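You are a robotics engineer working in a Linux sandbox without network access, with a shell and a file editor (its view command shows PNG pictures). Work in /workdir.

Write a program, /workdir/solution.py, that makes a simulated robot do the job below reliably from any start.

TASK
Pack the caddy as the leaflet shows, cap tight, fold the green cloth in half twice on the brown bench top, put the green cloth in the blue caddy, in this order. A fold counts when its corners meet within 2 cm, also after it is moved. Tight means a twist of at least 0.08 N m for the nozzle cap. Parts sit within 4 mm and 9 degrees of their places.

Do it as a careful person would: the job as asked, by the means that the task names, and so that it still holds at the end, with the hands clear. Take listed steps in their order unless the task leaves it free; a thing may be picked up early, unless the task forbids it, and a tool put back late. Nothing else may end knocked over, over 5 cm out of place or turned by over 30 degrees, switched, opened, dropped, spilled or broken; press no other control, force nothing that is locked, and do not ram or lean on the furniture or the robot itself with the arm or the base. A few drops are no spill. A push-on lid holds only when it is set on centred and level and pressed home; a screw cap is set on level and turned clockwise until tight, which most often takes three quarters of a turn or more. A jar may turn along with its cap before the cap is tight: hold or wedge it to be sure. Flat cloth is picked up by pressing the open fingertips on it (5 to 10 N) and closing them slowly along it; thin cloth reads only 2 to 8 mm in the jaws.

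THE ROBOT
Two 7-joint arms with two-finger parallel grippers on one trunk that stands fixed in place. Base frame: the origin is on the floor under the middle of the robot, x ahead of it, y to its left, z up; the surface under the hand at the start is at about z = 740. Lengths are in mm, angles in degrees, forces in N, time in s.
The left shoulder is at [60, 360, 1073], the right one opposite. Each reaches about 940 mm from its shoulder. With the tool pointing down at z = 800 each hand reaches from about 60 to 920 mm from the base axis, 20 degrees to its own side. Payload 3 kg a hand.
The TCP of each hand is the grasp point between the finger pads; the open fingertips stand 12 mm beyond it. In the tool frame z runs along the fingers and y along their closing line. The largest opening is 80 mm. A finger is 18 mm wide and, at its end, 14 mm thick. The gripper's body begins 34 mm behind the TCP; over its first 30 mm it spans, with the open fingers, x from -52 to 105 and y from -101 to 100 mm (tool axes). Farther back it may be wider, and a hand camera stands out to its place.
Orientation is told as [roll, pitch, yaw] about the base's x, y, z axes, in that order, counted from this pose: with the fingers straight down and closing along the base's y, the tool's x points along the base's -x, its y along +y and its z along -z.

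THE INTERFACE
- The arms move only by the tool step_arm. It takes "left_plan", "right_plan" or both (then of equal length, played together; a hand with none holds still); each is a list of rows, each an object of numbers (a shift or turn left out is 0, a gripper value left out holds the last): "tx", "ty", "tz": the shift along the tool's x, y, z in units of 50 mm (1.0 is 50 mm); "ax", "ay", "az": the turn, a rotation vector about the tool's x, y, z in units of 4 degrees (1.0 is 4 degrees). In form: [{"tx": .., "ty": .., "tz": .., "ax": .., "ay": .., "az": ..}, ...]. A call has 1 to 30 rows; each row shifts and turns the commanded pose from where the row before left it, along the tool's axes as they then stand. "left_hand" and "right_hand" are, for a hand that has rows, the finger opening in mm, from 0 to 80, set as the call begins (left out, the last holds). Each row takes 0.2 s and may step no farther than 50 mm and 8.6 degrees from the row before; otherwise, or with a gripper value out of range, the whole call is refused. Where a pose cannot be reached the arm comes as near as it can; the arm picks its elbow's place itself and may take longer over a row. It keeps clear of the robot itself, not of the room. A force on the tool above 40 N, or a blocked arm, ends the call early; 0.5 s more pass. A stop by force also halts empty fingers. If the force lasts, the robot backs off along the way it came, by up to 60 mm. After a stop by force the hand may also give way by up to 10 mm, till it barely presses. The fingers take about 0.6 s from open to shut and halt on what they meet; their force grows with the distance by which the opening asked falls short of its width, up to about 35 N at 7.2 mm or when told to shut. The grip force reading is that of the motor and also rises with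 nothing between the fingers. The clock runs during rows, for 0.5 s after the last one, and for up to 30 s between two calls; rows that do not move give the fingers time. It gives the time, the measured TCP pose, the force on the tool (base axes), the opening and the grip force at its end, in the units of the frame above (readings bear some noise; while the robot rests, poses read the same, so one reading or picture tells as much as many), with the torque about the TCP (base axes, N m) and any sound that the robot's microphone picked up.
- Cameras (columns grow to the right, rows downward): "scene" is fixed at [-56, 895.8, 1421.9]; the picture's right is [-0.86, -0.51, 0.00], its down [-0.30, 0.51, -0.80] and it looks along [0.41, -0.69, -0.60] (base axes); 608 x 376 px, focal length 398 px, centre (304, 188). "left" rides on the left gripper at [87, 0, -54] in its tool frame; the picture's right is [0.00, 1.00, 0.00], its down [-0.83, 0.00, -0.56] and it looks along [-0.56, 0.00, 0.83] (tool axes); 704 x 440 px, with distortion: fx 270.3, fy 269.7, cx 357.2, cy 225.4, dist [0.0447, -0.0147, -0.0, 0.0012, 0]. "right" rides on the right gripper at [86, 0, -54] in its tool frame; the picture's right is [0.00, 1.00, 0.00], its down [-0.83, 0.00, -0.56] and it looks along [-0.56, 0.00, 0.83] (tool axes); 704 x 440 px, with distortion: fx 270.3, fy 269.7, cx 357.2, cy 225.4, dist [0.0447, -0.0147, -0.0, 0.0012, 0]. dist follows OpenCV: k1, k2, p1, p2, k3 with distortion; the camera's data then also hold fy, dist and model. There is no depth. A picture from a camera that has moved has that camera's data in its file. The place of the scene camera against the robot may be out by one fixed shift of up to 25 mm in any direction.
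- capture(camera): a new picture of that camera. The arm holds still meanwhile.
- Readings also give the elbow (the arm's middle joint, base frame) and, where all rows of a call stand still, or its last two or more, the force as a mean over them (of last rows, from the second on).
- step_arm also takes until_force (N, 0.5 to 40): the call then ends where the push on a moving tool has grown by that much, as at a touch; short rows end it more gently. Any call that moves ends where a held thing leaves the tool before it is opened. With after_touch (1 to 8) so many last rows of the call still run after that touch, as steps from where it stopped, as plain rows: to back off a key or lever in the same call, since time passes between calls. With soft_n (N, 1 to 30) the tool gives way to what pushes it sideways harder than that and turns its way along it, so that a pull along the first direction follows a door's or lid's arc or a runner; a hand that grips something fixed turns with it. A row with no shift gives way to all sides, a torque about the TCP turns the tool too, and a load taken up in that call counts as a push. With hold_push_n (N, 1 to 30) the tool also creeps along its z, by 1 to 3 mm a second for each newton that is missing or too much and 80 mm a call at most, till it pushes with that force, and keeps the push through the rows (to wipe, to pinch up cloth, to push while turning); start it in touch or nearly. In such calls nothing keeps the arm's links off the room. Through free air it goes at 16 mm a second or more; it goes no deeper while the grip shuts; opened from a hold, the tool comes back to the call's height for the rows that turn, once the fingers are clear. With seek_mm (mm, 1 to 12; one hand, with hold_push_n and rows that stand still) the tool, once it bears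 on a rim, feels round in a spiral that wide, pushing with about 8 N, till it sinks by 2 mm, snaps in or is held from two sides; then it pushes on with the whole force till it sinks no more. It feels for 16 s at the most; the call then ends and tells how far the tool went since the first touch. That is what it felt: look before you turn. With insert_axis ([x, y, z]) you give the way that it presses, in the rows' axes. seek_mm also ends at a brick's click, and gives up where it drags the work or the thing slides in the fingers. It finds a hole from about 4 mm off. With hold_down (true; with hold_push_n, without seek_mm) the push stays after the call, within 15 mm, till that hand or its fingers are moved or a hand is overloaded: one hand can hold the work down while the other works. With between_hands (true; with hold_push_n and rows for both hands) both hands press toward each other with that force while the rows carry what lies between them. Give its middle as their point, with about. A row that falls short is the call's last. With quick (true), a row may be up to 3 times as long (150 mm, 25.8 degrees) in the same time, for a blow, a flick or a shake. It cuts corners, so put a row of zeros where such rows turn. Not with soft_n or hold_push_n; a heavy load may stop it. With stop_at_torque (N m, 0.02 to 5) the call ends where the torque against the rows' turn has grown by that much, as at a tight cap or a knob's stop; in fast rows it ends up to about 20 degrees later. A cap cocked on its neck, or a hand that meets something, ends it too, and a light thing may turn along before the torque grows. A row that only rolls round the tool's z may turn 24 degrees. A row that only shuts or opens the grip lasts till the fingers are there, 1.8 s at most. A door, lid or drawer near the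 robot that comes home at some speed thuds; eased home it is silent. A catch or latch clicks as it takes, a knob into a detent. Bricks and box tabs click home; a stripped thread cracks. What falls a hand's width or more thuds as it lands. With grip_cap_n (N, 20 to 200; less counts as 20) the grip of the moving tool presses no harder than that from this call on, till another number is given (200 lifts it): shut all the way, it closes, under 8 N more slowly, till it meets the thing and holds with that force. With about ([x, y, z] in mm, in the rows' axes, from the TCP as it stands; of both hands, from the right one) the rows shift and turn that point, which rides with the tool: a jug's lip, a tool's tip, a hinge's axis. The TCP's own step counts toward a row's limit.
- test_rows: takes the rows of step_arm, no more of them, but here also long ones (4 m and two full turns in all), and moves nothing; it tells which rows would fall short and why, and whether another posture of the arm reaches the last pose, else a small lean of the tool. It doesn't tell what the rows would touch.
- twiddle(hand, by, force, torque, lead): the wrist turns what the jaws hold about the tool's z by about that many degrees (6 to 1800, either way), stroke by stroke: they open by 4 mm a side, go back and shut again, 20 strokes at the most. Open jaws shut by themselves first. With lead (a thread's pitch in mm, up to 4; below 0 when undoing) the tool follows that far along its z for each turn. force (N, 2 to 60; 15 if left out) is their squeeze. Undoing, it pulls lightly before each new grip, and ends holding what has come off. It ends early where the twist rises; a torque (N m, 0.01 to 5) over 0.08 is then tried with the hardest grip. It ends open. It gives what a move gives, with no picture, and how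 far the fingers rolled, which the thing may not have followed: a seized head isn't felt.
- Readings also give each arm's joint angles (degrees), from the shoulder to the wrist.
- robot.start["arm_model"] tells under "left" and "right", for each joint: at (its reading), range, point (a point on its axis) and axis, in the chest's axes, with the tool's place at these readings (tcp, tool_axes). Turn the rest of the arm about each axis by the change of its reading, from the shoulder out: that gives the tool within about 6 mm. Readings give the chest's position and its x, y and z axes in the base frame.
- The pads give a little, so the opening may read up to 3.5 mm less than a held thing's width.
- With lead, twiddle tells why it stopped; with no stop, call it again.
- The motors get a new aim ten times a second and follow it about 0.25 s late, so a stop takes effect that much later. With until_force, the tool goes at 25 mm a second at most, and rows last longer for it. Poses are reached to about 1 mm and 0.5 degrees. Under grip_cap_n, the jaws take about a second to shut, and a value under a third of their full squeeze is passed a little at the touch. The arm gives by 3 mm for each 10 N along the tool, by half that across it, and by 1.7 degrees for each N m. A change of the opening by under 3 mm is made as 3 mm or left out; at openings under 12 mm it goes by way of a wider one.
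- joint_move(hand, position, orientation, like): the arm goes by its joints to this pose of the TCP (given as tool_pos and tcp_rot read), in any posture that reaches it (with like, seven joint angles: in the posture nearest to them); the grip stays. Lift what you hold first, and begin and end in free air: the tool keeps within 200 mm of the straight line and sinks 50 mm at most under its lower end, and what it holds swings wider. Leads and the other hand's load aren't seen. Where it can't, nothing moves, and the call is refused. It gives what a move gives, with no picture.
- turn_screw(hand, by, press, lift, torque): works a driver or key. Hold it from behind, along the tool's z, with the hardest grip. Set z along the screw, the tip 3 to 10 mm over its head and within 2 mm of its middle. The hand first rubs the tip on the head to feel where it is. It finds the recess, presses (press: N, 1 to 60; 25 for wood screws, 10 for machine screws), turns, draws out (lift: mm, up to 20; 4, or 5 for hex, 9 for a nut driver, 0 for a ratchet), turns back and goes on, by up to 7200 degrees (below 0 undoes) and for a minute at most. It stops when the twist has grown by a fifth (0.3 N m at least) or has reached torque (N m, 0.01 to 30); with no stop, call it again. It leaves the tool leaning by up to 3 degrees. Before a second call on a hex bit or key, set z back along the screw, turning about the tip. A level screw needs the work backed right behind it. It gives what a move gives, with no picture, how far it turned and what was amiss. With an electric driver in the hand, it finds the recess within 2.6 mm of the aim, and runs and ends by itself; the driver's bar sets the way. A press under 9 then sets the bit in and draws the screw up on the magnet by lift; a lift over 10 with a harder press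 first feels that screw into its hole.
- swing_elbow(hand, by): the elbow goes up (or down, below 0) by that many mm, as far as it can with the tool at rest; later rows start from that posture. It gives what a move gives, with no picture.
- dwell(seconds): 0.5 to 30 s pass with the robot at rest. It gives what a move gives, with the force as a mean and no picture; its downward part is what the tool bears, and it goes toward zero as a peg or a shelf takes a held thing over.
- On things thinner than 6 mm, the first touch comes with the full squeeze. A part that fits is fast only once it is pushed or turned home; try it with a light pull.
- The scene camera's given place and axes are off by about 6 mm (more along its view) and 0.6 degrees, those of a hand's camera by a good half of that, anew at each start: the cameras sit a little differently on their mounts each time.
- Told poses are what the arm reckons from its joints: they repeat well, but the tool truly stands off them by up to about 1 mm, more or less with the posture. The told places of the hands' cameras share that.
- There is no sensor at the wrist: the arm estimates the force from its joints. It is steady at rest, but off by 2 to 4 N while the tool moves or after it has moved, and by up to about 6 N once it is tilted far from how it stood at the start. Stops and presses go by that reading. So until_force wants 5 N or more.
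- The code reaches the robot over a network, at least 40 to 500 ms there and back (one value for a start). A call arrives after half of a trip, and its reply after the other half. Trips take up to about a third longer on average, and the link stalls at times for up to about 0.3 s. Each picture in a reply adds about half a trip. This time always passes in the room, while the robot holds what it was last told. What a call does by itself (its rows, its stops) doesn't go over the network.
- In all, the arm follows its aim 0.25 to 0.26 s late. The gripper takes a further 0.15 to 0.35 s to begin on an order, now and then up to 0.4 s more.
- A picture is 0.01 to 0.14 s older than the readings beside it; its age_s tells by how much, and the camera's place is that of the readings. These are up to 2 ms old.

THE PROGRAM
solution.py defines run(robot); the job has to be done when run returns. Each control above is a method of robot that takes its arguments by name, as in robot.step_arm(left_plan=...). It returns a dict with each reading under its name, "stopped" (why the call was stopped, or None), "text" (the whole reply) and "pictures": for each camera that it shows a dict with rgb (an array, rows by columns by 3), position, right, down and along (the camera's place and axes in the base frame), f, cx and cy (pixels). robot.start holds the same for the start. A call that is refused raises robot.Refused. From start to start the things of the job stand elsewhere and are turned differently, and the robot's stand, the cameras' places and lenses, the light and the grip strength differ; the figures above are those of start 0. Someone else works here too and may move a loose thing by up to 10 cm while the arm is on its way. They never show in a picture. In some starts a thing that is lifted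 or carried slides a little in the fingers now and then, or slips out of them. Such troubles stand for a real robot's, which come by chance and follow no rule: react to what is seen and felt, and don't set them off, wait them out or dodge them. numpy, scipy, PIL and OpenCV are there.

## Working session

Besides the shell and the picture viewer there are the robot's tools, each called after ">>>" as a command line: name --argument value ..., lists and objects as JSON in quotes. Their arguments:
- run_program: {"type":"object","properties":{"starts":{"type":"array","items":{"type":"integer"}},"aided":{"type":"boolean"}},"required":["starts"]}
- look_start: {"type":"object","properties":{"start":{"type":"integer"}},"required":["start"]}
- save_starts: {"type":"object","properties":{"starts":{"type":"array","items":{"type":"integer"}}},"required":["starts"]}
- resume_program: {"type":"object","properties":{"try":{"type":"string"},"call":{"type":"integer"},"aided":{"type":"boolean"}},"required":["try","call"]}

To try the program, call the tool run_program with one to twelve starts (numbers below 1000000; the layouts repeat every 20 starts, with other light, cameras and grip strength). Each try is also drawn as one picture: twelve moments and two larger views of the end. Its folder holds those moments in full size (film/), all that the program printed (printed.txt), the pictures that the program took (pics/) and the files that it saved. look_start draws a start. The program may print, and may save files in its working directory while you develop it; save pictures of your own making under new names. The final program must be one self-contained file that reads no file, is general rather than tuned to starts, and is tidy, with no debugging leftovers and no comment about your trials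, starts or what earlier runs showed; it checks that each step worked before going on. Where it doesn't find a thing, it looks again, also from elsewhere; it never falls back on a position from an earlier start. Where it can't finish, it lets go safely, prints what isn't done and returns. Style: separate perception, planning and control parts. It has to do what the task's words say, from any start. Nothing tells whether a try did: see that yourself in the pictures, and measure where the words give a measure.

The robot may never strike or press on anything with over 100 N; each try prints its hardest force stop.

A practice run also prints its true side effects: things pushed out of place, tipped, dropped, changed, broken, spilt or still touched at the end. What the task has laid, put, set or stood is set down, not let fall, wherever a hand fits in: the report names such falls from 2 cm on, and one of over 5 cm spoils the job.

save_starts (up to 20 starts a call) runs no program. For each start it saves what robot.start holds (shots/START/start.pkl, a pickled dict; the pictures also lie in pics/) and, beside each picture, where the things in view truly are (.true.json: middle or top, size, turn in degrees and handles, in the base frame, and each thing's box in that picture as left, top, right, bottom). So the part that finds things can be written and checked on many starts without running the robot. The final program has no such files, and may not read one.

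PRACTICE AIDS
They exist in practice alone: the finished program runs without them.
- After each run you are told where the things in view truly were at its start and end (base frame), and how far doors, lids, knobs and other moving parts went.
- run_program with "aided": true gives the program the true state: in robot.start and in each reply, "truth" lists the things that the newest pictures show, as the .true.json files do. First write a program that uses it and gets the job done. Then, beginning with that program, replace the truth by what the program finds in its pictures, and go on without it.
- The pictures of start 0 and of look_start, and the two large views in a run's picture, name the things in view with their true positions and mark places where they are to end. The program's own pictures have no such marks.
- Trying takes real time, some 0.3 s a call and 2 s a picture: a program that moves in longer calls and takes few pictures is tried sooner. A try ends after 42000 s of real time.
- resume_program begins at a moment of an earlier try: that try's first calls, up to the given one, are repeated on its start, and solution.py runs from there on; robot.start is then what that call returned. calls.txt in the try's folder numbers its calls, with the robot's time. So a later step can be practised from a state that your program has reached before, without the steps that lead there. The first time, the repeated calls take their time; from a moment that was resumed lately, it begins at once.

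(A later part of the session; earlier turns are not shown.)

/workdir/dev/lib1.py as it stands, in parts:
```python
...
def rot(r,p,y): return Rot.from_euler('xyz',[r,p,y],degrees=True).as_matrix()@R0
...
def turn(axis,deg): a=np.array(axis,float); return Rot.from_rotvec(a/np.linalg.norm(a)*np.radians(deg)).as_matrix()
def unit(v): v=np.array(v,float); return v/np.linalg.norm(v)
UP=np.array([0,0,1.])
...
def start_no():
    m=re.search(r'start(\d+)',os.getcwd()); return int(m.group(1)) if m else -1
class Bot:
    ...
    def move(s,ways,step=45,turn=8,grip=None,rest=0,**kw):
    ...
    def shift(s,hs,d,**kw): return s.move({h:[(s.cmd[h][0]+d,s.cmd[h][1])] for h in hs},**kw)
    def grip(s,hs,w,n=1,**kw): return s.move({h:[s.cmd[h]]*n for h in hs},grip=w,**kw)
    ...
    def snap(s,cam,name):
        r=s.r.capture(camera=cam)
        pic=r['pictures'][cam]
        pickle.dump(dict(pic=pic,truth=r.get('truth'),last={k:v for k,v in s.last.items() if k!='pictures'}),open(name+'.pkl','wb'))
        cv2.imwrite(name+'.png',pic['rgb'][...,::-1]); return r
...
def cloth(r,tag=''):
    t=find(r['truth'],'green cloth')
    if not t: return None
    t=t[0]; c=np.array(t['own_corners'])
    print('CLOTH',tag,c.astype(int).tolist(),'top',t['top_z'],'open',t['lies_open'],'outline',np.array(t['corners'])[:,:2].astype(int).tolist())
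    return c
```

```bash
cd /workdir; ls runs; for d in $(ls -d runs/*|tail -3); do echo $d; grep -vE "^t " $d/printed.txt | cut -c1-700; done
```

```text
002_start0
003_start0
004_start0
004_start20
004_start40
runs/004_start0
variant 0 /workdir/runs/004_start0
CLOTH  [[299, 512, 741], [262, 192, 741], [662, 142, 741], [698, 462, 741]] top 741.0 open 1.0 outline [[262, 192], [662, 142], [698, 462], [299, 512]]
{'stopped': None, 'text': 'left hand would fall short: row 5 (row 5: the arm is stretched; short by 166.0 mm and 0.0 degrees; no clear posture reaches the last pose from here)\nright hand would fall short: row 4, 5 (row 4: the arm is stretched; short by 174.0 mm and 0.0 degrees; no clear posture reaches the last pose from here)', 'left hand would fall short': 'row 5 (row 5: the arm is stretched; short by 166.0 mm and 0.0 degrees; no clear posture reaches the last pose from here)', 'right hand would fall short': 'row 4, 5 (row 4: the arm is stretched; short by 174.0 mm and 0.0 degrees; no clear posture reaches the last pose from here)', 'truth': [{'name': 'square bottle', 'centre': [741.0, -3
CLOTH  [[302, 511, 741], [265, 193, 741], [654, 142, 741], [692, 462, 741]] top 742.0 open 1.0 outline [[265, 193], [654, 142], [692, 462], [302, 511]]
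CLOTH  [[294, 511, 741], [258, 195, 741], [654, 142, 741], [692, 462, 741]] top 741.0 open 1.0 outline [[258, 195], [654, 142], [692, 462], [294, 511]]
CLOTH  [[294, 511, 741], [258, 195, 741], [654, 142, 741], [692, 462, 741]] top 741.0 open 1.0 outline [[258, 195], [654, 142], [692, 462], [294, 511]]
   STOP stopped in row 3 (right hand): the force on the tool passed its limit at 40 N (the readings are from after the stop); the commanded pose is now the me
   TXT ['stops so far: 1, the hardest at 40 N']
CLOTH  [[294, 511, 741], [258, 195, 741], [654, 142, 741], [692, 462, 741]] top 741.0 open 1.0 outline [[258, 195], [654, 142], [692, 462], [294, 511]]
   TXT ['stops so far: 1, the hardest at 40 N']
   TXT ['stops so far: 1, the hardest at 40 N']
CLOTH  [[294, 511, 741], [258, 195, 741], [654, 142, 741], [692, 462, 741]] top 741.0 open 1.0 outline [[258, 195], [654, 142], [692, 462], [294, 511]]
runs/004_start20
variant 1 /workdir/runs/004_start20
CLOTH  [[299, 512, 741], [262, 192, 741], [662, 142, 741], [698, 462, 741]] top 741.0 open 1.0 outline [[262, 192], [662, 142], [698, 462], [299, 512]]
{'stopped': None, 'text': 'left hand would fall short: row 4, 5 (row 4: the arm is stretched; short by 37.0 mm and 0.0 degrees; no clear posture reaches the last pose from here)\nright hand would fall short: row 3, 4, 5 (row 3: the arm is stretched; short by 48.0 mm and 0.0 degrees; no clear posture reaches the last pose from here)', 'left hand would fall short': 'row 4, 5 (row 4: the arm is stretched; short by 37.0 mm and 0.0 degrees; no clear posture reaches the last pose from here)', 'right hand would fall short': 'row 3, 4, 5 (row 3: the arm is stretched; short by 48.0 mm and 0.0 degrees; no clear posture reaches the last pose from here)', 'truth': [{'name': 'square bottle',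 'centre': [7
   STOP stopped in row 3 (left hand): the force on the tool passed its limit at 53 N (the readings are from after the stop); the commanded pose is now the mea
   TXT ['stops so far: 1, the hardest at 53 N']
CLOTH  [[299, 512, 741], [263, 194, 741], [660, 143, 741], [697, 462, 741]] top 741.0 open 1.0 outline [[263, 194], [660, 143], [697, 462], [299, 512]]
   TXT ['stops so far: 1, the hardest at 53 N']
CLOTH  [[299, 512, 741], [263, 194, 741], [660, 143, 741], [697, 462, 741]] top 741.0 open 1.0 outline [[263, 194], [660, 143], [697, 462], [299, 512]]
   TXT ['stops so far: 1, the hardest at 53 N']
CLOTH  [[299, 512, 741], [263, 194, 741], [660, 143, 741], [697, 462, 741]] top 741.0 open 1.0 outline [[263, 194], [660, 143], [697, 462], [299, 512]]
   TXT ['right hand out of reach, approached as far as the arm can: row 1 (row 1: the arm is stretched; short by 13.0 mm and 0.0 degrees)', 'stops so far: 1, the hardest at 53 N']
CLOTH  [[299, 512, 741], [263, 194, 741], [660, 143, 741], [697, 462, 741]] top 741.0 open 1.0 outline [[263, 194], [660, 143], [697, 462], [299, 512]]
   TXT ['stops so far: 1, the hardest at 53 N']
   TXT ['stops so far: 1, the hardest at 53 N']
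CLOTH  [[299, 512, 741], [263, 194, 741], [660, 143, 741], [697, 462, 741]] top 741.0 open 1.0 outline [[263, 194], [660, 143], [697, 462], [299, 512]]
runs/004_start40
variant 2 /workdir/runs/004_start40
CLOTH  [[299, 512, 741], [262, 192, 741], [662, 142, 741], [698, 462, 741]] top 741.0 open 1.0 outline [[262, 192], [662, 142], [698, 462], [299, 512]]
   TXT ['left hand out of reach, approached as far as the arm can: row 15 (row 15: joint 4 at its end (1 is at the shoulder); short by 18.0 mm and 0.0 degrees)']
{'stopped': None, 'text': 'left hand would fall short: row 5 (row 5: the arm is stretched; short by 155.0 mm and 0.0 degrees; no clear posture reaches the last pose from here)\nright hand would fall short: row 4, 5 (row 4: the arm is stretched; short by 162.0 mm and 0.0 degrees; no clear posture reaches the last pose from here)', 'left hand would fall short': 'row 5 (row 5: the arm is stretched; short by 155.0 mm and 0.0 degrees; no clear posture reaches the last pose from here)', 'right hand would fall short': 'row 4, 5 (row 4: the arm is stretched; short by 162.0 mm and 0.0 degrees; no clear posture reaches the last pose from here)', 'truth': [{'name': 'square bottle', 'centre': [741.0, -3
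   TXT ['left hand out of reach, approached as far as the arm can: row 1 (row 1: joint 4 at its end (1 is at the shoulder); short by 0.0 mm and 0.0 degrees)']
CLOTH  [[299, 512, 741], [262, 192, 741], [662, 142, 741], [698, 462, 741]] top 741.0 open 1.0 outline [[262, 192], [662, 142], [698, 462], [299, 512]]
CLOTH  [[299, 512, 741], [262, 192, 741], [662, 142, 741], [698, 462, 741]] top 741.0 open 1.0 outline [[262, 192], [662, 142], [698, 462], [299, 512]]
CLOTH  [[299, 512, 741], [262, 192, 741], [662, 142, 741], [698, 462, 741]] top 741.0 open 1.0 outline [[262, 192], [662, 142], [698, 462], [299, 512]]
CLOTH  [[299, 512, 741], [262, 192, 741], [662, 142, 741], [698, 462, 741]] top 741.0 open 1.0 outline [[262, 192], [662, 142], [698, 462], [299, 512]]
CLOTH  [[299, 512, 741], [262, 192, 741], [662, 142, 741], [698, 462, 741]] top 741.0 open 1.0 outline [[262, 192], [662, 142], [698, 462], [299, 512]]
```

```bash
cd /workdir; for d in runs/004_start0 runs/004_start20; do grep -E "^t " $d/printed.txt | head -6; done; python3 - <<'E'
import cv2,numpy as np
ims=[[cv2.imread(f'/workdir/runs/004_start{s}/{n}.png')[::-1,::-1][0:260,170:530] for n in ('a0','a1','b1')] for s in (0,20)]
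cv2.imwrite('/workdir/dev/v.png',np.vstack([np.hstack(r) for r in ims]))
E
```

```text
t 4.8 (7) l [317.1, 497.3, 760.9] [-0.1, -0.1, -97.2] e [-0.3 -0.3  0.9] F [-0.2, 0.0, 0.6] w 24.1 0.0 q [ -22   16    9  165   61   -3 -172]
t 4.8 (7) r [283.3, 201.2, 760.7] [-0.2, 0.0, 82.9] e [-0.  -0.2  0.7] F [0.8, -1.1, 0.4] w 24.4 0.0 q [ 47  42  21 112 -28  31   4]
t 6.7 (18) l [317.1, 497.9, 754.1] [0.0, -0.1, -97.1] e [-0.3  0.3 -5.9] F [-0.8, 0.1, 5.8] w 23.8 0.1 q [ -28   19   14  164   64   -5 -175]
t 6.7 (18) r [283.8, 201.7, 753.3] [-0.2, -0.1, 82.9] e [ 0.5  0.3 -6.7] F [0.0, -2.0, 7.6] w 24.4 0.0 q [ 47  43  20 112 -28  31   4]
t 13.7 (62) l [316.7, 497.7, 754.1] [-0.2, -0.2, -97.1] e [-0.4 -0.2  0. ] F [-0.9, -0.6, 7.4] w 0.0 24.8 q [ -26   18   12  164   63   -4 -174]
t 13.7 (62) r [284.0, 202.2, 753.3] [-0.2, -0.1, 82.9] e [0.2 0.5 0. ] F [-0.2, -2.0, 10.8] w 0.0 1.2 q [ 47  43  20 111 -28  31   4]
t 4.2 (8) l [308.1, 490.1, 759.8] [0.1, 15.0, -7.1] e [-0.3 -0.6 -0.2] F [-0.4, 0.7, 1.9] w 24.2 0.1 q [-12  13 -15 166 -20  15 -14]
t 4.2 (8) r [277.3, 210.2, 759.8] [0.1, 14.8, -7.1] e [ 0.9 -0.2 -0.2] F [-0.3, -1.3, 0.6] w 24.2 0.0 q [ 46  44  21 108   0  35  70]
t 5.9 (20) l [307.9, 490.9, 755.8] [0.1, 14.9, -7.1] e [-0.5  0.2 -4.2] F [-0.9, 1.4, 5.9] w 24.2 0.1 q [-12  14 -15 165 -20  14 -14]
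t 5.9 (20) r [275.2, 211.3, 755.6] [0.3, 14.6, -7.0] e [-1.2  0.9 -4.4] F [-0.1, -2.1, 9.3] w 24.2 0.1 q [ 47  44  20 108  -1  35  70]
t 8.6 (38) l [307.3, 490.2, 755.9] [0.0, 14.7, -7.2] e [-0.6 -0.7  0.1] F [-0.6, 0.6, 2.0] w 0.0 21.0 q [-12  14 -14 166 -20  14 -14]
t 8.6 (38) r [275.4, 211.2, 756.4] [0.1, 14.9, -7.0] e [ 0.2 -0.1  0.8] F [-0.5, -1.5, 0.7] w 0.0 21.1 q [ 47  44  21 108   0  35  70]
```

View /workdir/dev/v.png

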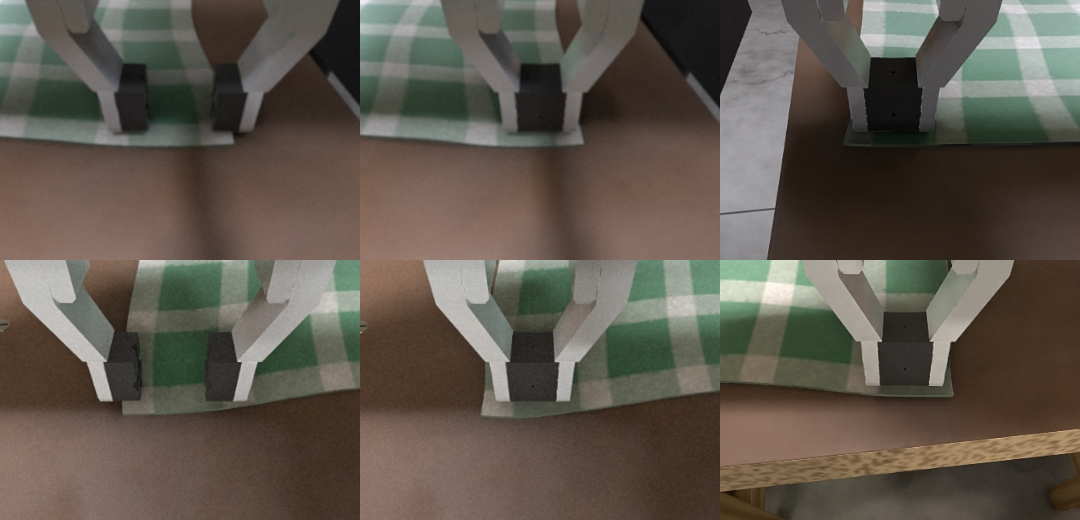

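```bash
cd /workdir; cat >> dev/lib1.py <<'E'
_log=open('log.txt','a',buffering=1)
import builtins
def print(*a,**k): builtins.print(*a,file=_log,**k)
E
cat > dev/e4.py <<'E'
def run(robot):
    b=Bot(robot); v=start_no()//20
    A,B,C,D=cloth(robot.start)
    ex=unit(D-A+C-B); ey=np.cross(UP,ex); yaw=np.degrees(np.arctan2(ex[1],ex[0]))
    # opening, inset along x, inset along y, hand yaw, force
    op,ix,iy,hy,F=[(40,30,12,90,7),(40,12,30,0,7),(40,25,25,-45,7),(50,35,12,90,7),(34,27,12,90,10),(50,12,35,0,10)][v]
    print('variant',op,ix,iy,hy,F)
    g={'left':A+ex*ix-ey*iy,'right':B+ex*ix+ey*iy}
    hy=abs(hy)
    R={'left':rot(0,0,yaw-hy),'right':rot(0,0,yaw+hy)}
    if hy==45: R={'left':rot(0,0,yaw+45),'right':rot(0,0,yaw-45)}
    b.move({h:[(g[h]+[60,0,60],R[h]),(g[h]+UP*30,R[h]),(g[h]+UP*19,R[h])] for h in H},grip=op,rest=1)
    b.grip(H,op,n=4,hold_push_n=F)
    b.grip(H,0,n=5,hold_push_n=F)
    b.snap('left','a1'); cloth(b.snap('right','b1'))
    z={h:b.cmd[h][0] for h in H}
    b.shift(H,np.array([40,0,50]))
    b.snap('left','a2'); cloth(b.snap('right','b2'))
    if min(b.last[h+'_grip_width'] for h in H)<0.4: return
    W=np.linalg.norm(z['left']-z['right'])-(op-10)*np.cos(np.radians(hy))*0
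    yc=280; x0=380
    Q={h:turn(UP,-yaw)@R[h] for h in H}
    def at(pts): return {h:[(np.array([x,yc+s*W/2,754+zz]),Q[h]) for x,zz in pts] for h,s in zip(H,(1,-1))}
    L=400-ix-(op/2-10 if hy==90 else 0)
    b.move(at([(430,200),(430,L+20),(x0-40,L+20)]),step=30,rest=2)
    b.snap('left','a3'); cloth(b.snap('right','b3'))
    b.move(at([(x0+30,L-20),(x0+215,L-200)]),step=20)
    b.snap('left','a4'); cloth(b.snap('right','b4'))
    b.move(at([(x0+160,L-230),(x0+80,60),(x0+ix,10)]),step=20)
    b.snap('left','a5'); cloth(b.snap('right','b5'))
    b.grip(H,op)
    b.shift(H,np.array([40,0,100]))
    b.snap('left','a6');cloth(b.snap('right','b6'))
E
cat dev/lib1.py dev/e4.py > solution.py
```

```text
(no output)
```

>>> run_program --starts '[0,20,40,60,80,100]' --aided true

```text
start 0: the program ran to its end; ended at 15 s after 8 calls; force stops 0; side effects: wk cloth is still touched; picture: runs/005_start0/film.png
truly, at the start (base frame, mm): square bottle middle [741.0, -323.0, 795.0], turned -169.0 degrees; round brush middle [453.0, -270.0, 808.0], turned -90.0 degrees; flat pencil middle [407.0, -270.0, 806.0], turned -90.0 degrees; clamp pad middle [301.0, -324.0, 770.0], turned -11.0 degrees; clamp pad middle [604.0, -280.0, 770.0], turned -74.0 degrees; nozzle cap middle [601.0, -163.0, 755.0], turned -84.0 degrees; green cloth middle [484.0, 323.0, 741.0], its own corners [[299.0, 512.0, 741.0], [262.0, 192.0, 741.0], [662.0, 142.0, 741.0], [698.0, 462.0, 741.0]], 100% lying open; brown bench top top [595.0, 135.0, 740.0], turned -90.0 degrees; blue caddy top [420.0, -25.0, 746.0], turned -90.0 degrees; tip block middle [563.0, -390.0, 760.0], turned -90.0 degrees; root block middle [578.0, -465.0, 757.0], turned -90.0 degrees; green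 rib middle [371.0, -372.0, 761.0], turned -90.0 degrees; blue caddy middle [420.0, -60.0, 761.0], turned -90.0 degrees; leaflet middle [793.0, -24.0, 873.0], turned -90.0 degrees; black rib middle [366.0, -409.0, 761.0], turned -90.0 degrees; hinge bracket middle [548.0, -520.0, 754.0], turned -90.0 degrees
truly, at the end (base frame, mm): square bottle middle [741.0, -323.0, 795.0], turned -169.0 degrees; green cloth middle [472.0, 322.0, 744.0], its own corners [[282.0, 497.0, 741.0], [328.0, 190.0, 771.0], [641.0, 139.0, 741.0], [682.0, 458.0, 741.0]], 94% lying open; iron weight middle [355.0, 675.0, 770.0], turned -90.0 degrees; star knob middle [455.0, 680.0, 750.0], turned -90.0 degrees; upright c-clamp middle [570.0, 648.0, 793.0], turned -90.0 degrees; clamp screw middle [587.0, 648.0, 831.0], turned -90.0 degrees; star knob middle [455.0, 755.0, 750.0], turned -90.0 degrees; upright c-clamp middle [570.0, 723.0, 793.0], turned -90.0 degrees; blue caddy middle [420.0, -60.0, 761.0], turned -90.0 degrees; clamp screw middle [587.0, 723.0, 831.0], turned -90.0 degrees; hold-down bar middle [495.0, 843.0, 748.0], turned -90.0 degrees

start 20: the program ran to its end; ended at 15 s after 8 calls; force stops 0; side effects: wk cloth is still touched; picture: runs/005_start20/film.png
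truly, at the start (base frame, mm): square bottle middle [741.0, -323.0, 795.0], turned -169.0 degrees; round brush middle [453.0, -270.0, 808.0], turned -90.0 degrees; flat pencil middle [407.0, -270.0, 806.0], turned -90.0 degrees; clamp pad middle [301.0, -324.0, 770.0], turned -11.0 degrees; clamp pad middle [604.0, -280.0, 770.0], turned -74.0 degrees; nozzle cap middle [601.0, -163.0, 755.0], turned -84.0 degrees; green cloth middle [484.0, 323.0, 741.0], its own corners [[299.0, 512.0, 741.0], [262.0, 192.0, 741.0], [662.0, 142.0, 741.0], [698.0, 462.0, 741.0]], 100% lying open; brown bench top top [595.0, 135.0, 740.0], turned -90.0 degrees; blue caddy top [420.0, -25.0, 746.0], turned -90.0 degrees; tip block middle [563.0, -390.0, 760.0], turned -90.0 degrees; leaflet middle [793.0, -24.0, 873.0], turned -90.0 degrees; root block middle [578.0, -465.0, 757.0], turned -90.0 degrees; blue caddy middle [420.0, -60.0, 761.0], turned -90.0 degrees; hinge bracket middle [548.0, -520.0, 754.0], turned -90.0 degrees; green rib middle [371.0, -372.0, 761.0], turned -90.0 degrees; black rib middle [366.0, -409.0, 761.0], turned -90.0 degrees
truly, at the end (base frame, mm): square bottle middle [741.0, -323.0, 795.0], turned -169.0 degrees; round brush middle [453.0, -270.0, 808.0], turned -90.0 degrees; flat pencil middle [407.0, -270.0, 806.0], turned -90.0 degrees; clamp pad middle [604.0, -280.0, 770.0], turned -74.0 degrees; nozzle cap middle [601.0, -163.0, 755.0], turned -84.0 degrees; green cloth middle [481.0, 314.0, 744.0], its own corners [[282.0, 485.0, 741.0], [306.0, 217.0, 773.0], [660.0, 141.0, 741.0], [685.0, 462.0, 741.0]], 97% lying open; brown bench top top [595.0, 135.0, 740.0], turned -90.0 degrees; blue caddy top [420.0, -25.0, 746.0], turned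 -90.0 degrees; iron weight middle [355.0, 675.0, 770.0], turned -90.0 degrees; star knob middle [455.0, 680.0, 750.0], turned -90.0 degrees; upright c-clamp middle [570.0, 648.0, 793.0], turned -90.0 degrees; upright c-clamp middle [570.0, 723.0, 793.0], turned -90.0 degrees; blue caddy middle [420.0, -60.0, 761.0], turned -90.0 degrees

start 40: the program ran to its end; ended at 13 s after 8 calls; force stops 0; side effects: wk cloth is still touched; picture: runs/005_start40/film.png
truly, at the start (base frame, mm): square bottle middle [741.0, -323.0, 795.0], turned -169.0 degrees; round brush middle [453.0, -270.0, 808.0], turned -90.0 degrees; flat pencil middle [407.0, -270.0, 806.0], turned -90.0 degrees; clamp pad middle [301.0, -324.0, 770.0], turned -11.0 degrees; clamp pad middle [604.0, -280.0, 770.0], turned -74.0 degrees; nozzle cap middle [601.0, -163.0, 755.0], turned -84.0 degrees; green cloth middle [484.0, 323.0, 741.0], its own corners [[299.0, 512.0, 741.0], [262.0, 192.0, 741.0], [662.0, 142.0, 741.0], [698.0, 462.0, 741.0]], 100% lying open; brown bench top top [595.0, 135.0, 740.0], turned -90.0 degrees; blue caddy top [420.0, -25.0, 746.0], turned -90.0 degrees; blue caddy middle [420.0, -60.0, 761.0], turned -90.0 degrees; leaflet middle [793.0, -24.0, 873.0], turned -90.0 degrees; tip block middle [563.0, -390.0, 760.0], turned -90.0 degrees; green rib middle [371.0, -372.0, 761.0], turned -90.0 degrees; black rib middle [366.0, -409.0, 761.0], turned -90.0 degrees; red rib middle [377.0, -446.0, 761.0], turned -90.0 degrees; root block middle [578.0, -465.0, 757.0], turned -90.0 degrees
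truly, at the end (base frame, mm): square bottle middle [741.0, -323.0, 795.0], turned -169.0 degrees; round brush middle [453.0, -270.0, 808.0], turned -90.0 degrees; flat pencil middle [407.0, -270.0, 806.0], turned -90.0 degrees; clamp pad middle [301.0, -324.0, 770.0], turned -11.0 degrees; clamp pad middle [604.0, -280.0, 770.0], turned -74.0 degrees; nozzle cap middle [601.0, -163.0, 755.0], turned -84.0 degrees; green cloth middle [476.0, 320.0, 744.0], its own corners [[287.0, 489.0, 741.0], [324.0, 209.0, 771.0], [651.0, 144.0, 741.0], [684.0, 464.0, 741.0]], 97% lying open; brown bench top top [595.0, 135.0, 740.0], turned -90.0 degrees; iron weight middle [355.0, 675.0, 770.0], turned -90.0 degrees; star knob middle [455.0, 680.0, 750.0], turned -90.0 degrees; upright c-clamp middle [570.0, 648.0, 793.0], turned -90.0 degrees; clamp screw middle [587.0, 648.0, 831.0], turned -90.0 degrees; star knob middle [455.0, 755.0, 750.0], turned -90.0 degrees; locating dowel middle [311.0, 770.0, 765.0], turned -90.0 degrees; upright c-clamp middle [570.0, 723.0, 793.0], turned -90.0 degrees; blue caddy middle [420.0, -60.0, 761.0], turned -90.0 degrees

start 60: the program ran to its end; ended at 14 s after 8 calls; force stops 0; side effects: wk cloth is still touched; picture: runs/005_start60/film.png
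truly, at the start (base frame, mm): square bottle middle [741.0, -323.0, 795.0], turned -169.0 degrees; round brush middle [453.0, -270.0, 808.0], turned -90.0 degrees; flat pencil middle [407.0, -270.0, 806.0], turned -90.0 degrees; clamp pad middle [301.0, -324.0, 770.0], turned -11.0 degrees; clamp pad middle [604.0, -280.0, 770.0], turned -74.0 degrees; nozzle cap middle [601.0, -163.0, 755.0], turned -84.0 degrees; green cloth middle [484.0, 323.0, 741.0], its own corners [[299.0, 512.0, 741.0], [262.0, 192.0, 741.0], [662.0, 142.0, 741.0], [698.0, 462.0, 741.0]], 100% lying open; brown bench top top [595.0, 135.0, 740.0], turned -90.0 degrees; blue caddy top [420.0, -25.0, 746.0], turned -90.0 degrees; tip block middle [563.0, -390.0, 760.0], turned -90.0 degrees; root block middle [578.0, -465.0, 757.0], turned -90.0 degrees; leaflet middle [793.0, -24.0, 873.0], turned -90.0 degrees; hinge bracket middle [548.0, -520.0, 754.0], turned -90.0 degrees; blue caddy middle [420.0, -60.0, 761.0], turned -90.0 degrees; green rib middle [371.0, -372.0, 761.0], turned -90.0 degrees; black rib middle [366.0, -409.0, 761.0], turned -90.0 degrees
truly, at the end (base frame, mm): square bottle middle [741.0, -323.0, 795.0], turned -169.0 degrees; clamp pad middle [604.0, -280.0, 770.0], turned -74.0 degrees; nozzle cap middle [601.0, -163.0, 755.0], turned -84.0 degrees; green cloth middle [477.0, 317.0, 745.0], its own corners [[290.0, 496.0, 741.0], [335.0, 188.0, 771.0], [640.0, 131.0, 741.0], [689.0, 449.0, 741.0]], 93% lying open; brown bench top top [595.0, 135.0, 740.0], turned -90.0 degrees; upright c-clamp middle [570.0, 648.0, 793.0], turned -90.0 degrees; clamp screw middle [587.0, 648.0, 831.0], turned -90.0 degrees; upright c-clamp middle [570.0, 723.0, 793.0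], turned -90.0 degrees; blue caddy middle [420.0, -60.0, 761.0], turned -90.0 degrees; clamp screw middle [587.0, 723.0, 831.0], turned -90.0 degrees

start 80: the program ran to its end; ended at 8 s after 8 calls; force stops 2, the hardest at 67 N; side effects: wk cloth is still touched; picture: runs/005_start80/film.png
truly, at the start (base frame, mm): square bottle middle [740.0, -323.0, 795.0], turned -169.0 degrees; round brush middle [453.0, -270.0, 808.0], turned -90.0 degrees; flat pencil middle [407.0, -270.0, 806.0], turned -90.0 degrees; clamp pad middle [301.0, -324.0, 770.0], turned -11.0 degrees; clamp pad middle [603.0, -280.0, 770.0], turned -74.0 degrees; nozzle cap middle [601.0, -163.0, 755.0], turned -84.0 degrees; green cloth middle [484.0, 323.0, 741.0], its own corners [[299.0, 512.0, 741.0], [262.0, 192.0, 741.0], [662.0, 142.0, 741.0], [698.0, 461.0, 741.0]], 100% lying open; brown bench top top [595.0, 135.0, 740.0], turned -90.0 degrees; blue caddy top [420.0, -25.0, 746.0], turned -90.0 degrees; blue caddy middle [420.0, -60.0, 761.0], turned -90.0 degrees; tip block middle [562.0, -391.0, 760.0], turned -90.0 degrees; green rib middle [371.0, -372.0, 761.0], turned -90.0 degrees; black rib middle [366.0, -409.0, 761.0], turned -90.0 degrees; leaflet middle [793.0, -25.0, 873.0], turned -90.0 degrees; root block middle [578.0, -465.0, 757.0], turned -90.0 degrees; red rib middle [376.0, -446.0, 761.0], turned -90.0 degrees
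truly, at the end (base frame, mm): square bottle middle [740.0, -323.0, 795.0], turned -169.0 degrees; green cloth middle [474.0, 319.0, 744.0], its own corners [[283.0, 498.0, 746.0], [318.0, 226.0, 771.0], [645.0, 138.0, 741.0], [683.0, 458.0, 741.0]], 95% lying open; iron weight middle [355.0, 675.0, 770.0], turned -90.0 degrees; star knob middle [455.0, 680.0, 750.0], turned -90.0 degrees; upright c-clamp middle [571.0, 648.0, 793.0], turned -90.0 degrees; clamp screw middle [587.0, 648.0, 831.0], turned -90.0 degrees; upright c-clamp middle [571.0, 723.0, 793.0], turned -90.0 degrees; blue caddy middle [420.0, -60.0, 761.0], turned -90.0 degrees; clamp screw middle [587.0, 723.0, 831.0], turned -90.0 degrees

start 100: the program ran to its end; ended at 9 s after 8 calls; force stops 2, the hardest at 65 N; side effects: none; picture: runs/005_start100/film.png
truly, at the start (base frame, mm): square bottle middle [741.0, -323.0, 795.0], turned -169.0 degrees; round brush middle [453.0, -270.0, 808.0], turned -90.0 degrees; flat pencil middle [407.0, -270.0, 806.0], turned -90.0 degrees; clamp pad middle [301.0, -324.0, 770.0], turned -11.0 degrees; clamp pad middle [604.0, -280.0, 770.0], turned -74.0 degrees; nozzle cap middle [601.0, -163.0, 755.0], turned -84.0 degrees; green cloth middle [484.0, 323.0, 741.0], its own corners [[299.0, 512.0, 741.0], [262.0, 192.0, 741.0], [662.0, 142.0, 741.0], [698.0, 462.0, 741.0]], 100% lying open; brown bench top top [595.0, 135.0, 740.0], turned -90.0 degrees; blue caddy top [420.0, -25.0, 746.0], turned -90.0 degrees; tip block middle [563.0, -390.0, 760.0], turned -90.0 degrees; root block middle [578.0, -465.0, 757.0], turned -90.0 degrees; blue caddy middle [420.0, -60.0, 761.0], turned -90.0 degrees; green rib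 middle [371.0, -372.0, 761.0], turned -90.0 degrees; leaflet middle [793.0, -24.0, 873.0], turned -90.0 degrees; black rib middle [366.0, -409.0, 761.0], turned -90.0 degrees; hinge bracket middle [548.0, -520.0, 754.0], turned -90.0 degrees
truly, at the end (base frame, mm): square bottle middle [741.0, -323.0, 795.0], turned -169.0 degrees; round brush middle [453.0, -270.0, 808.0], turned -90.0 degrees; flat pencil middle [407.0, -270.0, 806.0], turned -90.0 degrees; clamp pad middle [301.0, -324.0, 770.0], turned -11.0 degrees; clamp pad middle [604.0, -280.0, 770.0], turned -74.0 degrees; nozzle cap middle [601.0, -163.0, 755.0], turned -84.0 degrees; green cloth middle [484.0, 324.0, 741.0], its own corners [[298.0, 511.0, 741.0], [265.0, 195.0, 741.0], [661.0, 143.0, 741.0], [697.0, 462.0, 741.0]], 100% lying open; brown bench top top [595.0, 135.0, 740.0], turned -90.0 degrees; blue caddy top [420.0, -25.0, 746.0], turned -90.0 degrees; iron weight middle [355.0, 675.0, 770.0], turned -90.0 degrees; star knob middle [455.0, 680.0, 750.0], turned -90.0 degrees; upright c-clamp middle [570.0, 648.0, 793.0], turned -90.0 degrees; upright c-clamp middle [570.0, 723.0, 793.0], turned -90.0 degrees; blue caddy middle [420.0, -60.0, 761.0], turned -90.0 degrees
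```

```bash
cd /workdir; for d in $(ls -d runs/005*); do echo $d; grep -vE "^t " $d/log.txt | sed 's/outline.*//' | cut -c1-200;  grep -E "^t " $d/log.txt | sed -n '7,8p;$p' | cut -c1-170; done
```

```text
runs/005_start0
CLOTH  [[299, 512, 741], [262, 192, 741], [662, 142, 741], [698, 462, 741]] top 741.0 open 1.0 
variant 40 30 12 90 7
CLOTH  [[283, 509, 741], [278, 192, 740], [641, 139, 741], [682, 458, 741]] top 756.0 open 1.0 
CLOTH  [[282, 497, 741], [328, 190, 771], [641, 139, 741], [682, 458, 741]] top 801.0 open 0.94 
t 14.3 (94) l [367.4, 496.6, 802.2] [0.0, -0.1, -97.1] e [ 0.6 -0.2 -2.8] F [-0.3, 0.3, -0.1] w 0.0 26.9 q [  -2    6  -18  166   15    8 -132]
t 14.3 (94) r [333.5, 199.8, 799.9] [0.0, 0.1, 82.8] e [-0.3 -0.8 -3.7] F [-0.2, -0.6, -0.6] w 2.8 7.6 q [ 42  39  23 109 -24  37  -3]
t 14.3 (94) r [333.5, 199.8, 799.9] [0.0, 0.1, 82.8] e [-0.3 -0.8 -3.7] F [-0.2, -0.6, -0.6] w 2.8 7.6 q [ 42  39  23 109 -24  37  -3]
runs/005_start100
CLOTH  [[299, 512, 741], [262, 192, 741], [662, 142, 741], [698, 462, 741]] top 741.0 open 1.0 
variant 50 12 35 0 10
   STOP stopped in row 4 (left hand): the force on the tool passed its limit at 65 N (the readings are from after the stop); the commanded pose is now the mea
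   TXT ['stops so far: 1, the hardest at 65 N']
   STOP stopped in row 1 (left hand): the force on the tool passed its limit at 55 N (the readings are from after the stop); the commanded pose is now the mea
   TXT ['stops so far: 2, the hardest at 65 N']
CLOTH  [[297, 510, 741], [266, 202, 741], [661, 142, 741], [697, 462, 741]] top 744.0 open 1.0 
   TXT ['stops so far: 2, the hardest at 65 N']
CLOTH  [[298, 511, 741], [265, 195, 741], [661, 143, 741], [697, 462, 741]] top 743.0 open 1.0 
t 8.8 (40) l [348.0, 477.0, 803.2] [-0.1, -0.2, -7.3] e [ 0.3  0.4 -0.5] F [-0.4, 0.6, -2.4] w 0.0 30.8 q [ -5   4 -14 171  10   6 -37]
t 8.8 (40) r [319.2, 227.6, 803.8] [0.2, -0.1, -7.1] e [ 0.2  0.  -0.2] F [-0.1, 0.7, -0.3] w 0.0 30.0 q [ 52  39  15 105 -16  37  84]
t 8.8 (40) r [319.2, 227.6, 803.8] [0.2, -0.1, -7.1] e [ 0.2  0.  -0.2] F [-0.1, 0.7, -0.3] w 0.0 30.0 q [ 52  39  15 105 -16  37  84]
runs/005_start20
CLOTH  [[299, 512, 741], [262, 192, 741], [662, 142, 741], [698, 462, 741]] top 741.0 open 1.0 
variant 40 12 30 0 7
CLOTH  [[284, 495, 741], [264, 208, 741], [658, 141, 741], [685, 461, 741]] top 756.0 open 1.0 
CLOTH  [[282, 485, 741], [306, 217, 773], [660, 141, 741], [685, 462, 741]] top 803.0 open 0.97 
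t 14.0 (85) l [347.2, 479.9, 802.9] [-0.1, 0.1, -6.9] e [-0.4 -0.9 -1.6] F [-2.2, 0.4, 0.0] w 0.0 21.3 q [ -6   4 -14 170   9   6 -36]
t 14.0 (85) r [317.8, 220.1, 802.0] [0.0, 0.0, -7.1] e [ 0.  -0.6 -2.1] F [0.6, -1.1, 0.3] w 3.1 4.1 q [ 52  39  15 107 -16  36  83]
t 14.0 (85) r [317.8, 220.1, 802.0] [0.0, 0.0, -7.1] e [ 0.  -0.6 -2.1] F [0.6, -1.1, 0.3] w 3.1 4.1 q [ 52  39  15 107 -16  36  83]
runs/005_start40
CLOTH  [[299, 512, 741], [262, 192, 741], [662, 142, 741], [698, 462, 741]] top 741.0 open 1.0 
variant 40 25 25 -45 7
CLOTH  [[298, 501, 741], [277, 205, 740], [651, 144, 741], [684, 463, 741]] top 752.0 open 1.0 
CLOTH  [[287, 489, 741], [324, 209, 771], [651, 144, 741], [684, 464, 741]] top 800.0 open 0.97 
t 12.4 (80) l [360.7, 484.4, 801.6] [0.2, 0.0, 37.6] e [ 0.   0.6 -2.6] F [-0.8, 1.2, 0.7] w 0.0 31.9 q [ -4   5 -16 168  10   7   8]
t 12.4 (80) r [330.8, 214.8, 802.0] [-0.1, 0.1, -52.3] e [ 0.3  0.2 -1.6] F [1.7, -0.2, 0.4] w 2.5 7.7 q [ 77  38 -13 107  13  36 108]
t 12.4 (80) r [330.8, 214.8, 802.0] [-0.1, 0.1, -52.3] e [ 0.3  0.2 -1.6] F [1.7, -0.2, 0.4] w 2.5 7.7 q [ 77  38 -13 107  13  36 108]
runs/005_start60
CLOTH  [[299, 512, 741], [262, 192, 741], [662, 142, 741], [698, 462, 741]] top 741.0 open 1.0 
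variant 50 35 12 90 7
CLOTH  [[291, 510, 741], [284, 190, 741], [640, 131, 741], [690, 449, 741]] top 757.0 open 1.0 
CLOTH  [[290, 496, 741], [335, 188, 771], [640, 131, 741], [689, 449, 741]] top 803.0 open 0.94 
t 13.5 (81) l [371.9, 495.8, 801.7] [-0.3, 0.1, -97.4] e [-1.1  0.5 -2. ] F [0.3, -0.8, -1.1] w 0.0 27.0 q [   1    7  -20  165   15    9 -132]
t 13.5 (81) r [338.6, 199.1, 800.4] [0.0, 0.2, 82.9] e [-0.1 -1.  -3.2] F [-0.1, 0.2, -1.7] w 3.1 3.9 q [ 41  39  23 109 -25  37  -3]
t 13.5 (81) r [338.6, 199.1, 800.4] [0.0, 0.2, 82.9] e [-0.1 -1.  -3.2] F [-0.1, 0.2, -1.7] w 3.1 3.9 q [ 41  39  23 109 -25  37  -3]
runs/005_start80
CLOTH  [[299, 512, 741], [262, 192, 741], [662, 142, 741], [698, 461, 741]] top 741.0 open 1.0 
variant 34 27 12 90 10
   STOP stopped in row 4 (left hand): the force on the tool passed its limit at 67 N (the readings are from after the stop); the commanded pose is now the mea
   TXT ['stops so far: 1, the hardest at 67 N']
   STOP stopped in row 1 (left hand): the force on the tool passed its limit at 67 N (the readings are from after the stop); the commanded pose is now the mea
   TXT ['stops so far: 2, the hardest at 67 N']
CLOTH  [[285, 502, 741], [268, 224, 741], [645, 139, 741], [684, 458, 741]] top 758.0 open 1.0 
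   TXT ['stops so far: 2, the hardest at 67 N']
CLOTH  [[284, 498, 747], [318, 226, 771], [645, 138, 741], [683, 458, 741]] top 809.0 open 0.95 
t 7.8 (41) l [365.0, 497.8, 803.2] [0.0, 0.1, -97.3] e [ 0.9  0.5 -1.5] F [1.9, -0.4, -1.3] w 0.0 31.8 q [   4    6  -23  166   17    8 -133]
t 7.8 (41) r [329.8, 203.1, 803.3] [-0.1, -0.4, 82.6] e [-1.4 -0.5 -3.5] F [-0.2, 0.3, -1.7] w 2.0 12.9 q [ 43  38  21 110 -22  36  -4]
t 7.8 (41) r [329.8, 203.1, 803.3] [-0.1, -0.4, 82.6] e [-1.4 -0.5 -3.5] F [-0.2, 0.3, -1.7] w 2.0 12.9 q [ 43  38  21 110 -22  36  -4]
```

```bash
cd /workdir; for s in 0 20 40 80; do grep -E "^t " runs/005_start$s/log.txt | sed -n '1p;3,6p'; echo; done; python3 - <<'E'
import cv2,numpy as np
ims=[[cv2.imread(f'/workdir/runs/005_start{s}/{n}.png')[::-1,::-1][0:260,190:510] for s in (0,20,40,60,80) ] for n in ('a1','b1','b2')]
cv2.imwrite('/workdir/dev/v.png',np.vstack([np.hstack(r) for r in ims]))
E
```

```text
t 4.1 (7) l [327.0, 496.5, 761.1] [0.0, -0.1, -97.0] e [-0.3  0.1  1.1] F [0.4, 0.5, 0.4] w 40.0 0.0 q [ -27   15    8  168   28   -4 -145]
t 5.6 (14) l [327.0, 496.7, 753.9] [0.0, -0.1, -97.0] e [-0.3  0.3 -6.1] F [1.5, 0.6, 9.8] w 40.0 0.1 q [ -29   17    9  168   28   -6 -145]
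t 5.6 (14) r [294.0, 200.6, 753.5] [0.0, -0.2, 82.9] e [ 0.7  0.4 -6.5] F [1.3, -0.4, 6.0] w 40.0 0.1 q [ 46  43  20 111 -27  31   2]
t 12.2 (73) l [326.8, 496.8, 755.0] [0.1, -0.1, -97.0] e [-0.2  0.1  1.1] F [1.5, 1.4, 2.1] w 0.0 27.3 q [ -29   17    9  168   27   -6 -145]
t 12.2 (73) r [293.8, 200.6, 753.6] [-0.2, -0.1, 82.9] e [-0.2  0.   0.1] F [0.8, -0.1, 5.7] w 2.8 7.3 q [ 46  43  20 111 -27  31   2]

t 4.2 (8) l [307.1, 480.9, 759.7] [-0.1, 0.0, -6.9] e [-0.1  0.2 -0.3] F [0.3, 0.9, 2.0] w 40.2 0.1 q [-31  15   9 173  17  -8 -45]
t 5.8 (14) l [307.4, 480.9, 756.5] [-0.1, 0.0, -6.9] e [ 0.2  0.2 -3.5] F [-0.5, 1.2, 1.5] w 40.2 0.1 q [-31  16   9 173  16  -9 -45]
t 5.8 (14) r [277.8, 220.4, 754.0] [0.1, -0.2, -7.0] e [ 0.2  0.1 -6. ] F [0.6, -1.1, 4.7] w 40.2 0.1 q [ 56  43  13 109 -18  31  88]
t 12.2 (70) l [307.6, 480.8, 754.5] [0.0, -0.1, -6.9] e [ 0.2 -0.1 -2. ] F [-1.0, 0.5, 1.4] w 0.0 20.9 q [-31  16   9 173  16  -9 -45]
t 12.2 (70) r [277.8, 220.7, 754.1] [0.2, -0.1, -7.0] e [0.  0.3 0.1] F [0.4, 0.6, 2.8] w 3.1 4.1 q [ 56  43  13 109 -18  31  88]

t 3.6 (8) l [321.0, 484.0, 760.6] [0.0, 0.0, 37.5] e [ 0.3 -0.1  0.6] F [-0.2, -0.1, -0.2] w 40.0 0.0 q [-28  15   7 171  18  -6  -1]
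t 4.9 (15) l [321.4, 483.9, 754.3] [0.1, -0.1, 37.5] e [ 0.7 -0.2 -5.7] F [0.6, 0.6, 1.5] w 40.0 0.0 q [-28  17   7 170  17  -8  -1]
t 4.9 (15) r [290.8, 214.7, 753.6] [-0.1, 0.0, -52.2] e [ 0.9  1.  -6.4] F [0.3, -2.8, 6.7] w 40.0 0.3 q [ 74  42  -6 109   8  30 115]
t 11.3 (69) l [320.7, 483.8, 754.2] [0.1, 0.0, 37.6] e [-0.7 -0.1 -0.1] F [0.4, -0.4, 2.2] w 0.0 31.5 q [-28  17   7 170  17  -7  -1]
t 11.3 (69) r [290.5, 214.6, 753.6] [0.1, 0.0, -52.3] e [-0.3 -0.1  0. ] F [-0.3, -0.5, 8.2] w 2.8 7.9 q [ 74  42  -6 109   8  29 115]

t 4.0 (11) l [323.4, 497.2, 760.0] [0.0, 0.2, -97.2] e [-0.9  0.5  0. ] F [0.3, -0.4, -0.6] w 33.6 0.0 q [ -28   16    9  168   35   -5 -151]
t 5.3 (19) l [324.3, 496.8, 754.0] [-0.1, 0.1, -97.2] e [ 0.   0.1 -6. ] F [-0.1, -0.7, 3.4] w 33.6 0.9 q [ -29   18   11  168   34   -6 -150]
t 5.3 (19) r [290.1, 201.4, 754.1] [-0.2, -0.3, 82.6] e [-0.2  0.9 -5.9] F [-2.1, 1.0, -2.8] w 33.6 0.0 q [ 48  42  19 111 -26  30   2]
t 6.7 (30) l [324.1, 497.3, 754.7] [0.1, 0.0, -97.2] e [-0.2  0.5  0.7] F [1.1, -1.5, 1.9] w 0.0 31.5 q [ -30   17   11  168   34   -6 -150]
t 6.7 (30) r [291.2, 203.6, 756.8] [0.0, -0.9, 82.5] e [1.1 2.2 2.7] F [0.2, -2.1, 8.1] w 6.4 31.1 q [ 48  42  19 111 -25  30   2]
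```

View /workdir/dev/v.png

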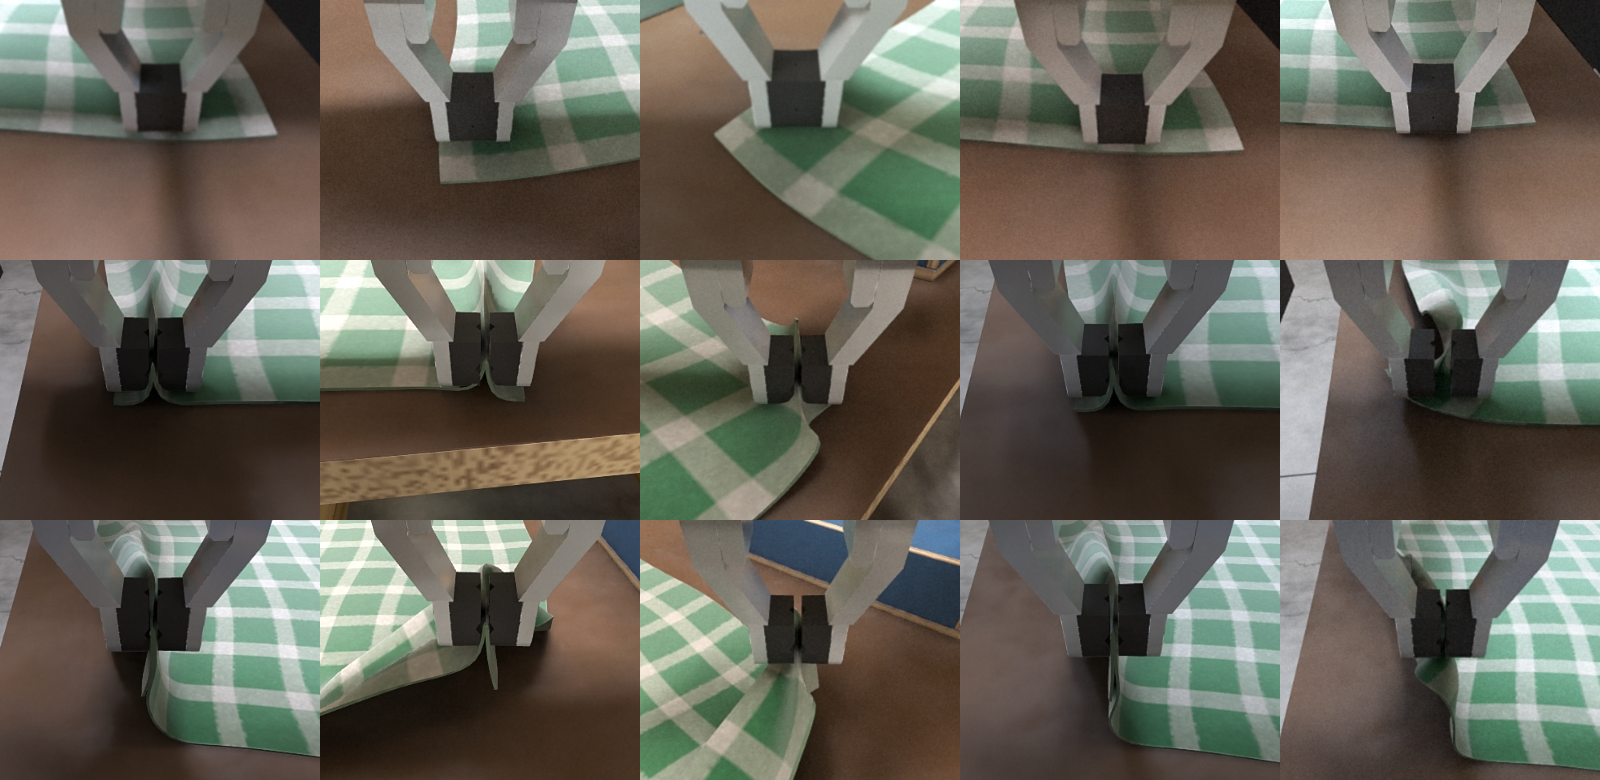

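```bash
cd /workdir; cat >> dev/lib1.py <<'E'
def press(b,hs,F):
    """press the open fingertips on the cloth in small steps"""
    f0={h:np.array(b.last[h+'_ft_force']) for h in hs}; t0={h:np.array(b.last[h+'_wrist_torque']) for h in hs}
    for i in range(10):
        f={h:b.last[h+'_ft_force'][2]-f0[h][2] for h in hs}
        print('   press',{h:(round(f[h],1),np.round(np.array(b.last[h+'_wrist_torque'])-t0[h],2).tolist(),round(b.cmd[h][0][2],1)) for h in hs})
        if all(f[h]>F-1.5 for h in hs): break
        b.move({h:[(b.cmd[h][0]-UP*(0 if f[h]>F-1.5 else np.clip((F-f[h])/7,0.4,1.2)),b.cmd[h][1])] for h in hs},rest=1)
E
cat > dev/e5.py <<'E'
def run(robot):
    b=Bot(robot); v=start_no()//20
    A,B,C,D=cloth(robot.start)
    ex=unit(D-A+C-B); ey=np.cross(UP,ex); yaw=np.degrees(np.arctan2(ex[1],ex[0]))
    op,ix,iy,hy,F,steps=[(40,28,12,90,10,[0]),(40,28,12,90,10,[33,26,19,12,0]),(40,28,12,90,18,[33,26,19,12,0]),(40,12,28,0,14,[30,20,0])][v]
    print('variant',op,ix,iy,hy,F,steps)
    g={'left':A+ex*ix-ey*iy,'right':B+ex*ix+ey*iy}
    R={'left':rot(0,0,yaw-hy),'right':rot(0,0,yaw+hy)}
    b.move({h:[(g[h]+[60,0,60],R[h]),(g[h]+UP*30,R[h]),(g[h]+UP*15.5,R[h])] for h in H},grip=op,rest=2)
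    press(b,H,F)
    for w in steps: b.grip(H,w)
    b.snap('left','a1'); cloth(b.snap('right','b1'))
    z={h:b.cmd[h][0] for h in H}
    b.shift(H,np.array([40,0,50]))
    b.snap('left','a2'); cloth(b.snap('right','b2'))
    if min(b.last[h+'_grip_width'] for h in H)<0.4: return
    W=np.linalg.norm(z['left']-z['right'])
    yc=280; x0=380
    Q={h:turn(UP,-yaw)@R[h] for h in H}
    def at(pts): return {h:[(np.array([x,yc+s*W/2,754+zz]),Q[h]) for x,zz in pts] for h,s in zip(H,(1,-1))}
    L=400-ix-(op/2-10 if hy==90 else 0)
    b.move(at([(430,200),(430,L+20),(x0-40,L+20)]),step=30,rest=2)
    b.snap('left','a3'); cloth(b.snap('right','b3'))
    b.move(at([(x0+30,L-20),(x0+215,L-200)]),step=20)
    b.snap('left','a4'); cloth(b.snap('right','b4'))
    b.move(at([(x0+160,L-230),(x0+80,60),(x0+ix,10)]),step=20)
    b.snap('left','a5'); cloth(b.snap('right','b5'))
    b.grip(H,op)
    b.shift(H,np.array([40,0,100]))
    b.snap('left','a6');cloth(b.snap('right','b6'))
E
cat dev/lib1.py dev/e5.py > solution.py
```

```text
(no output)
```

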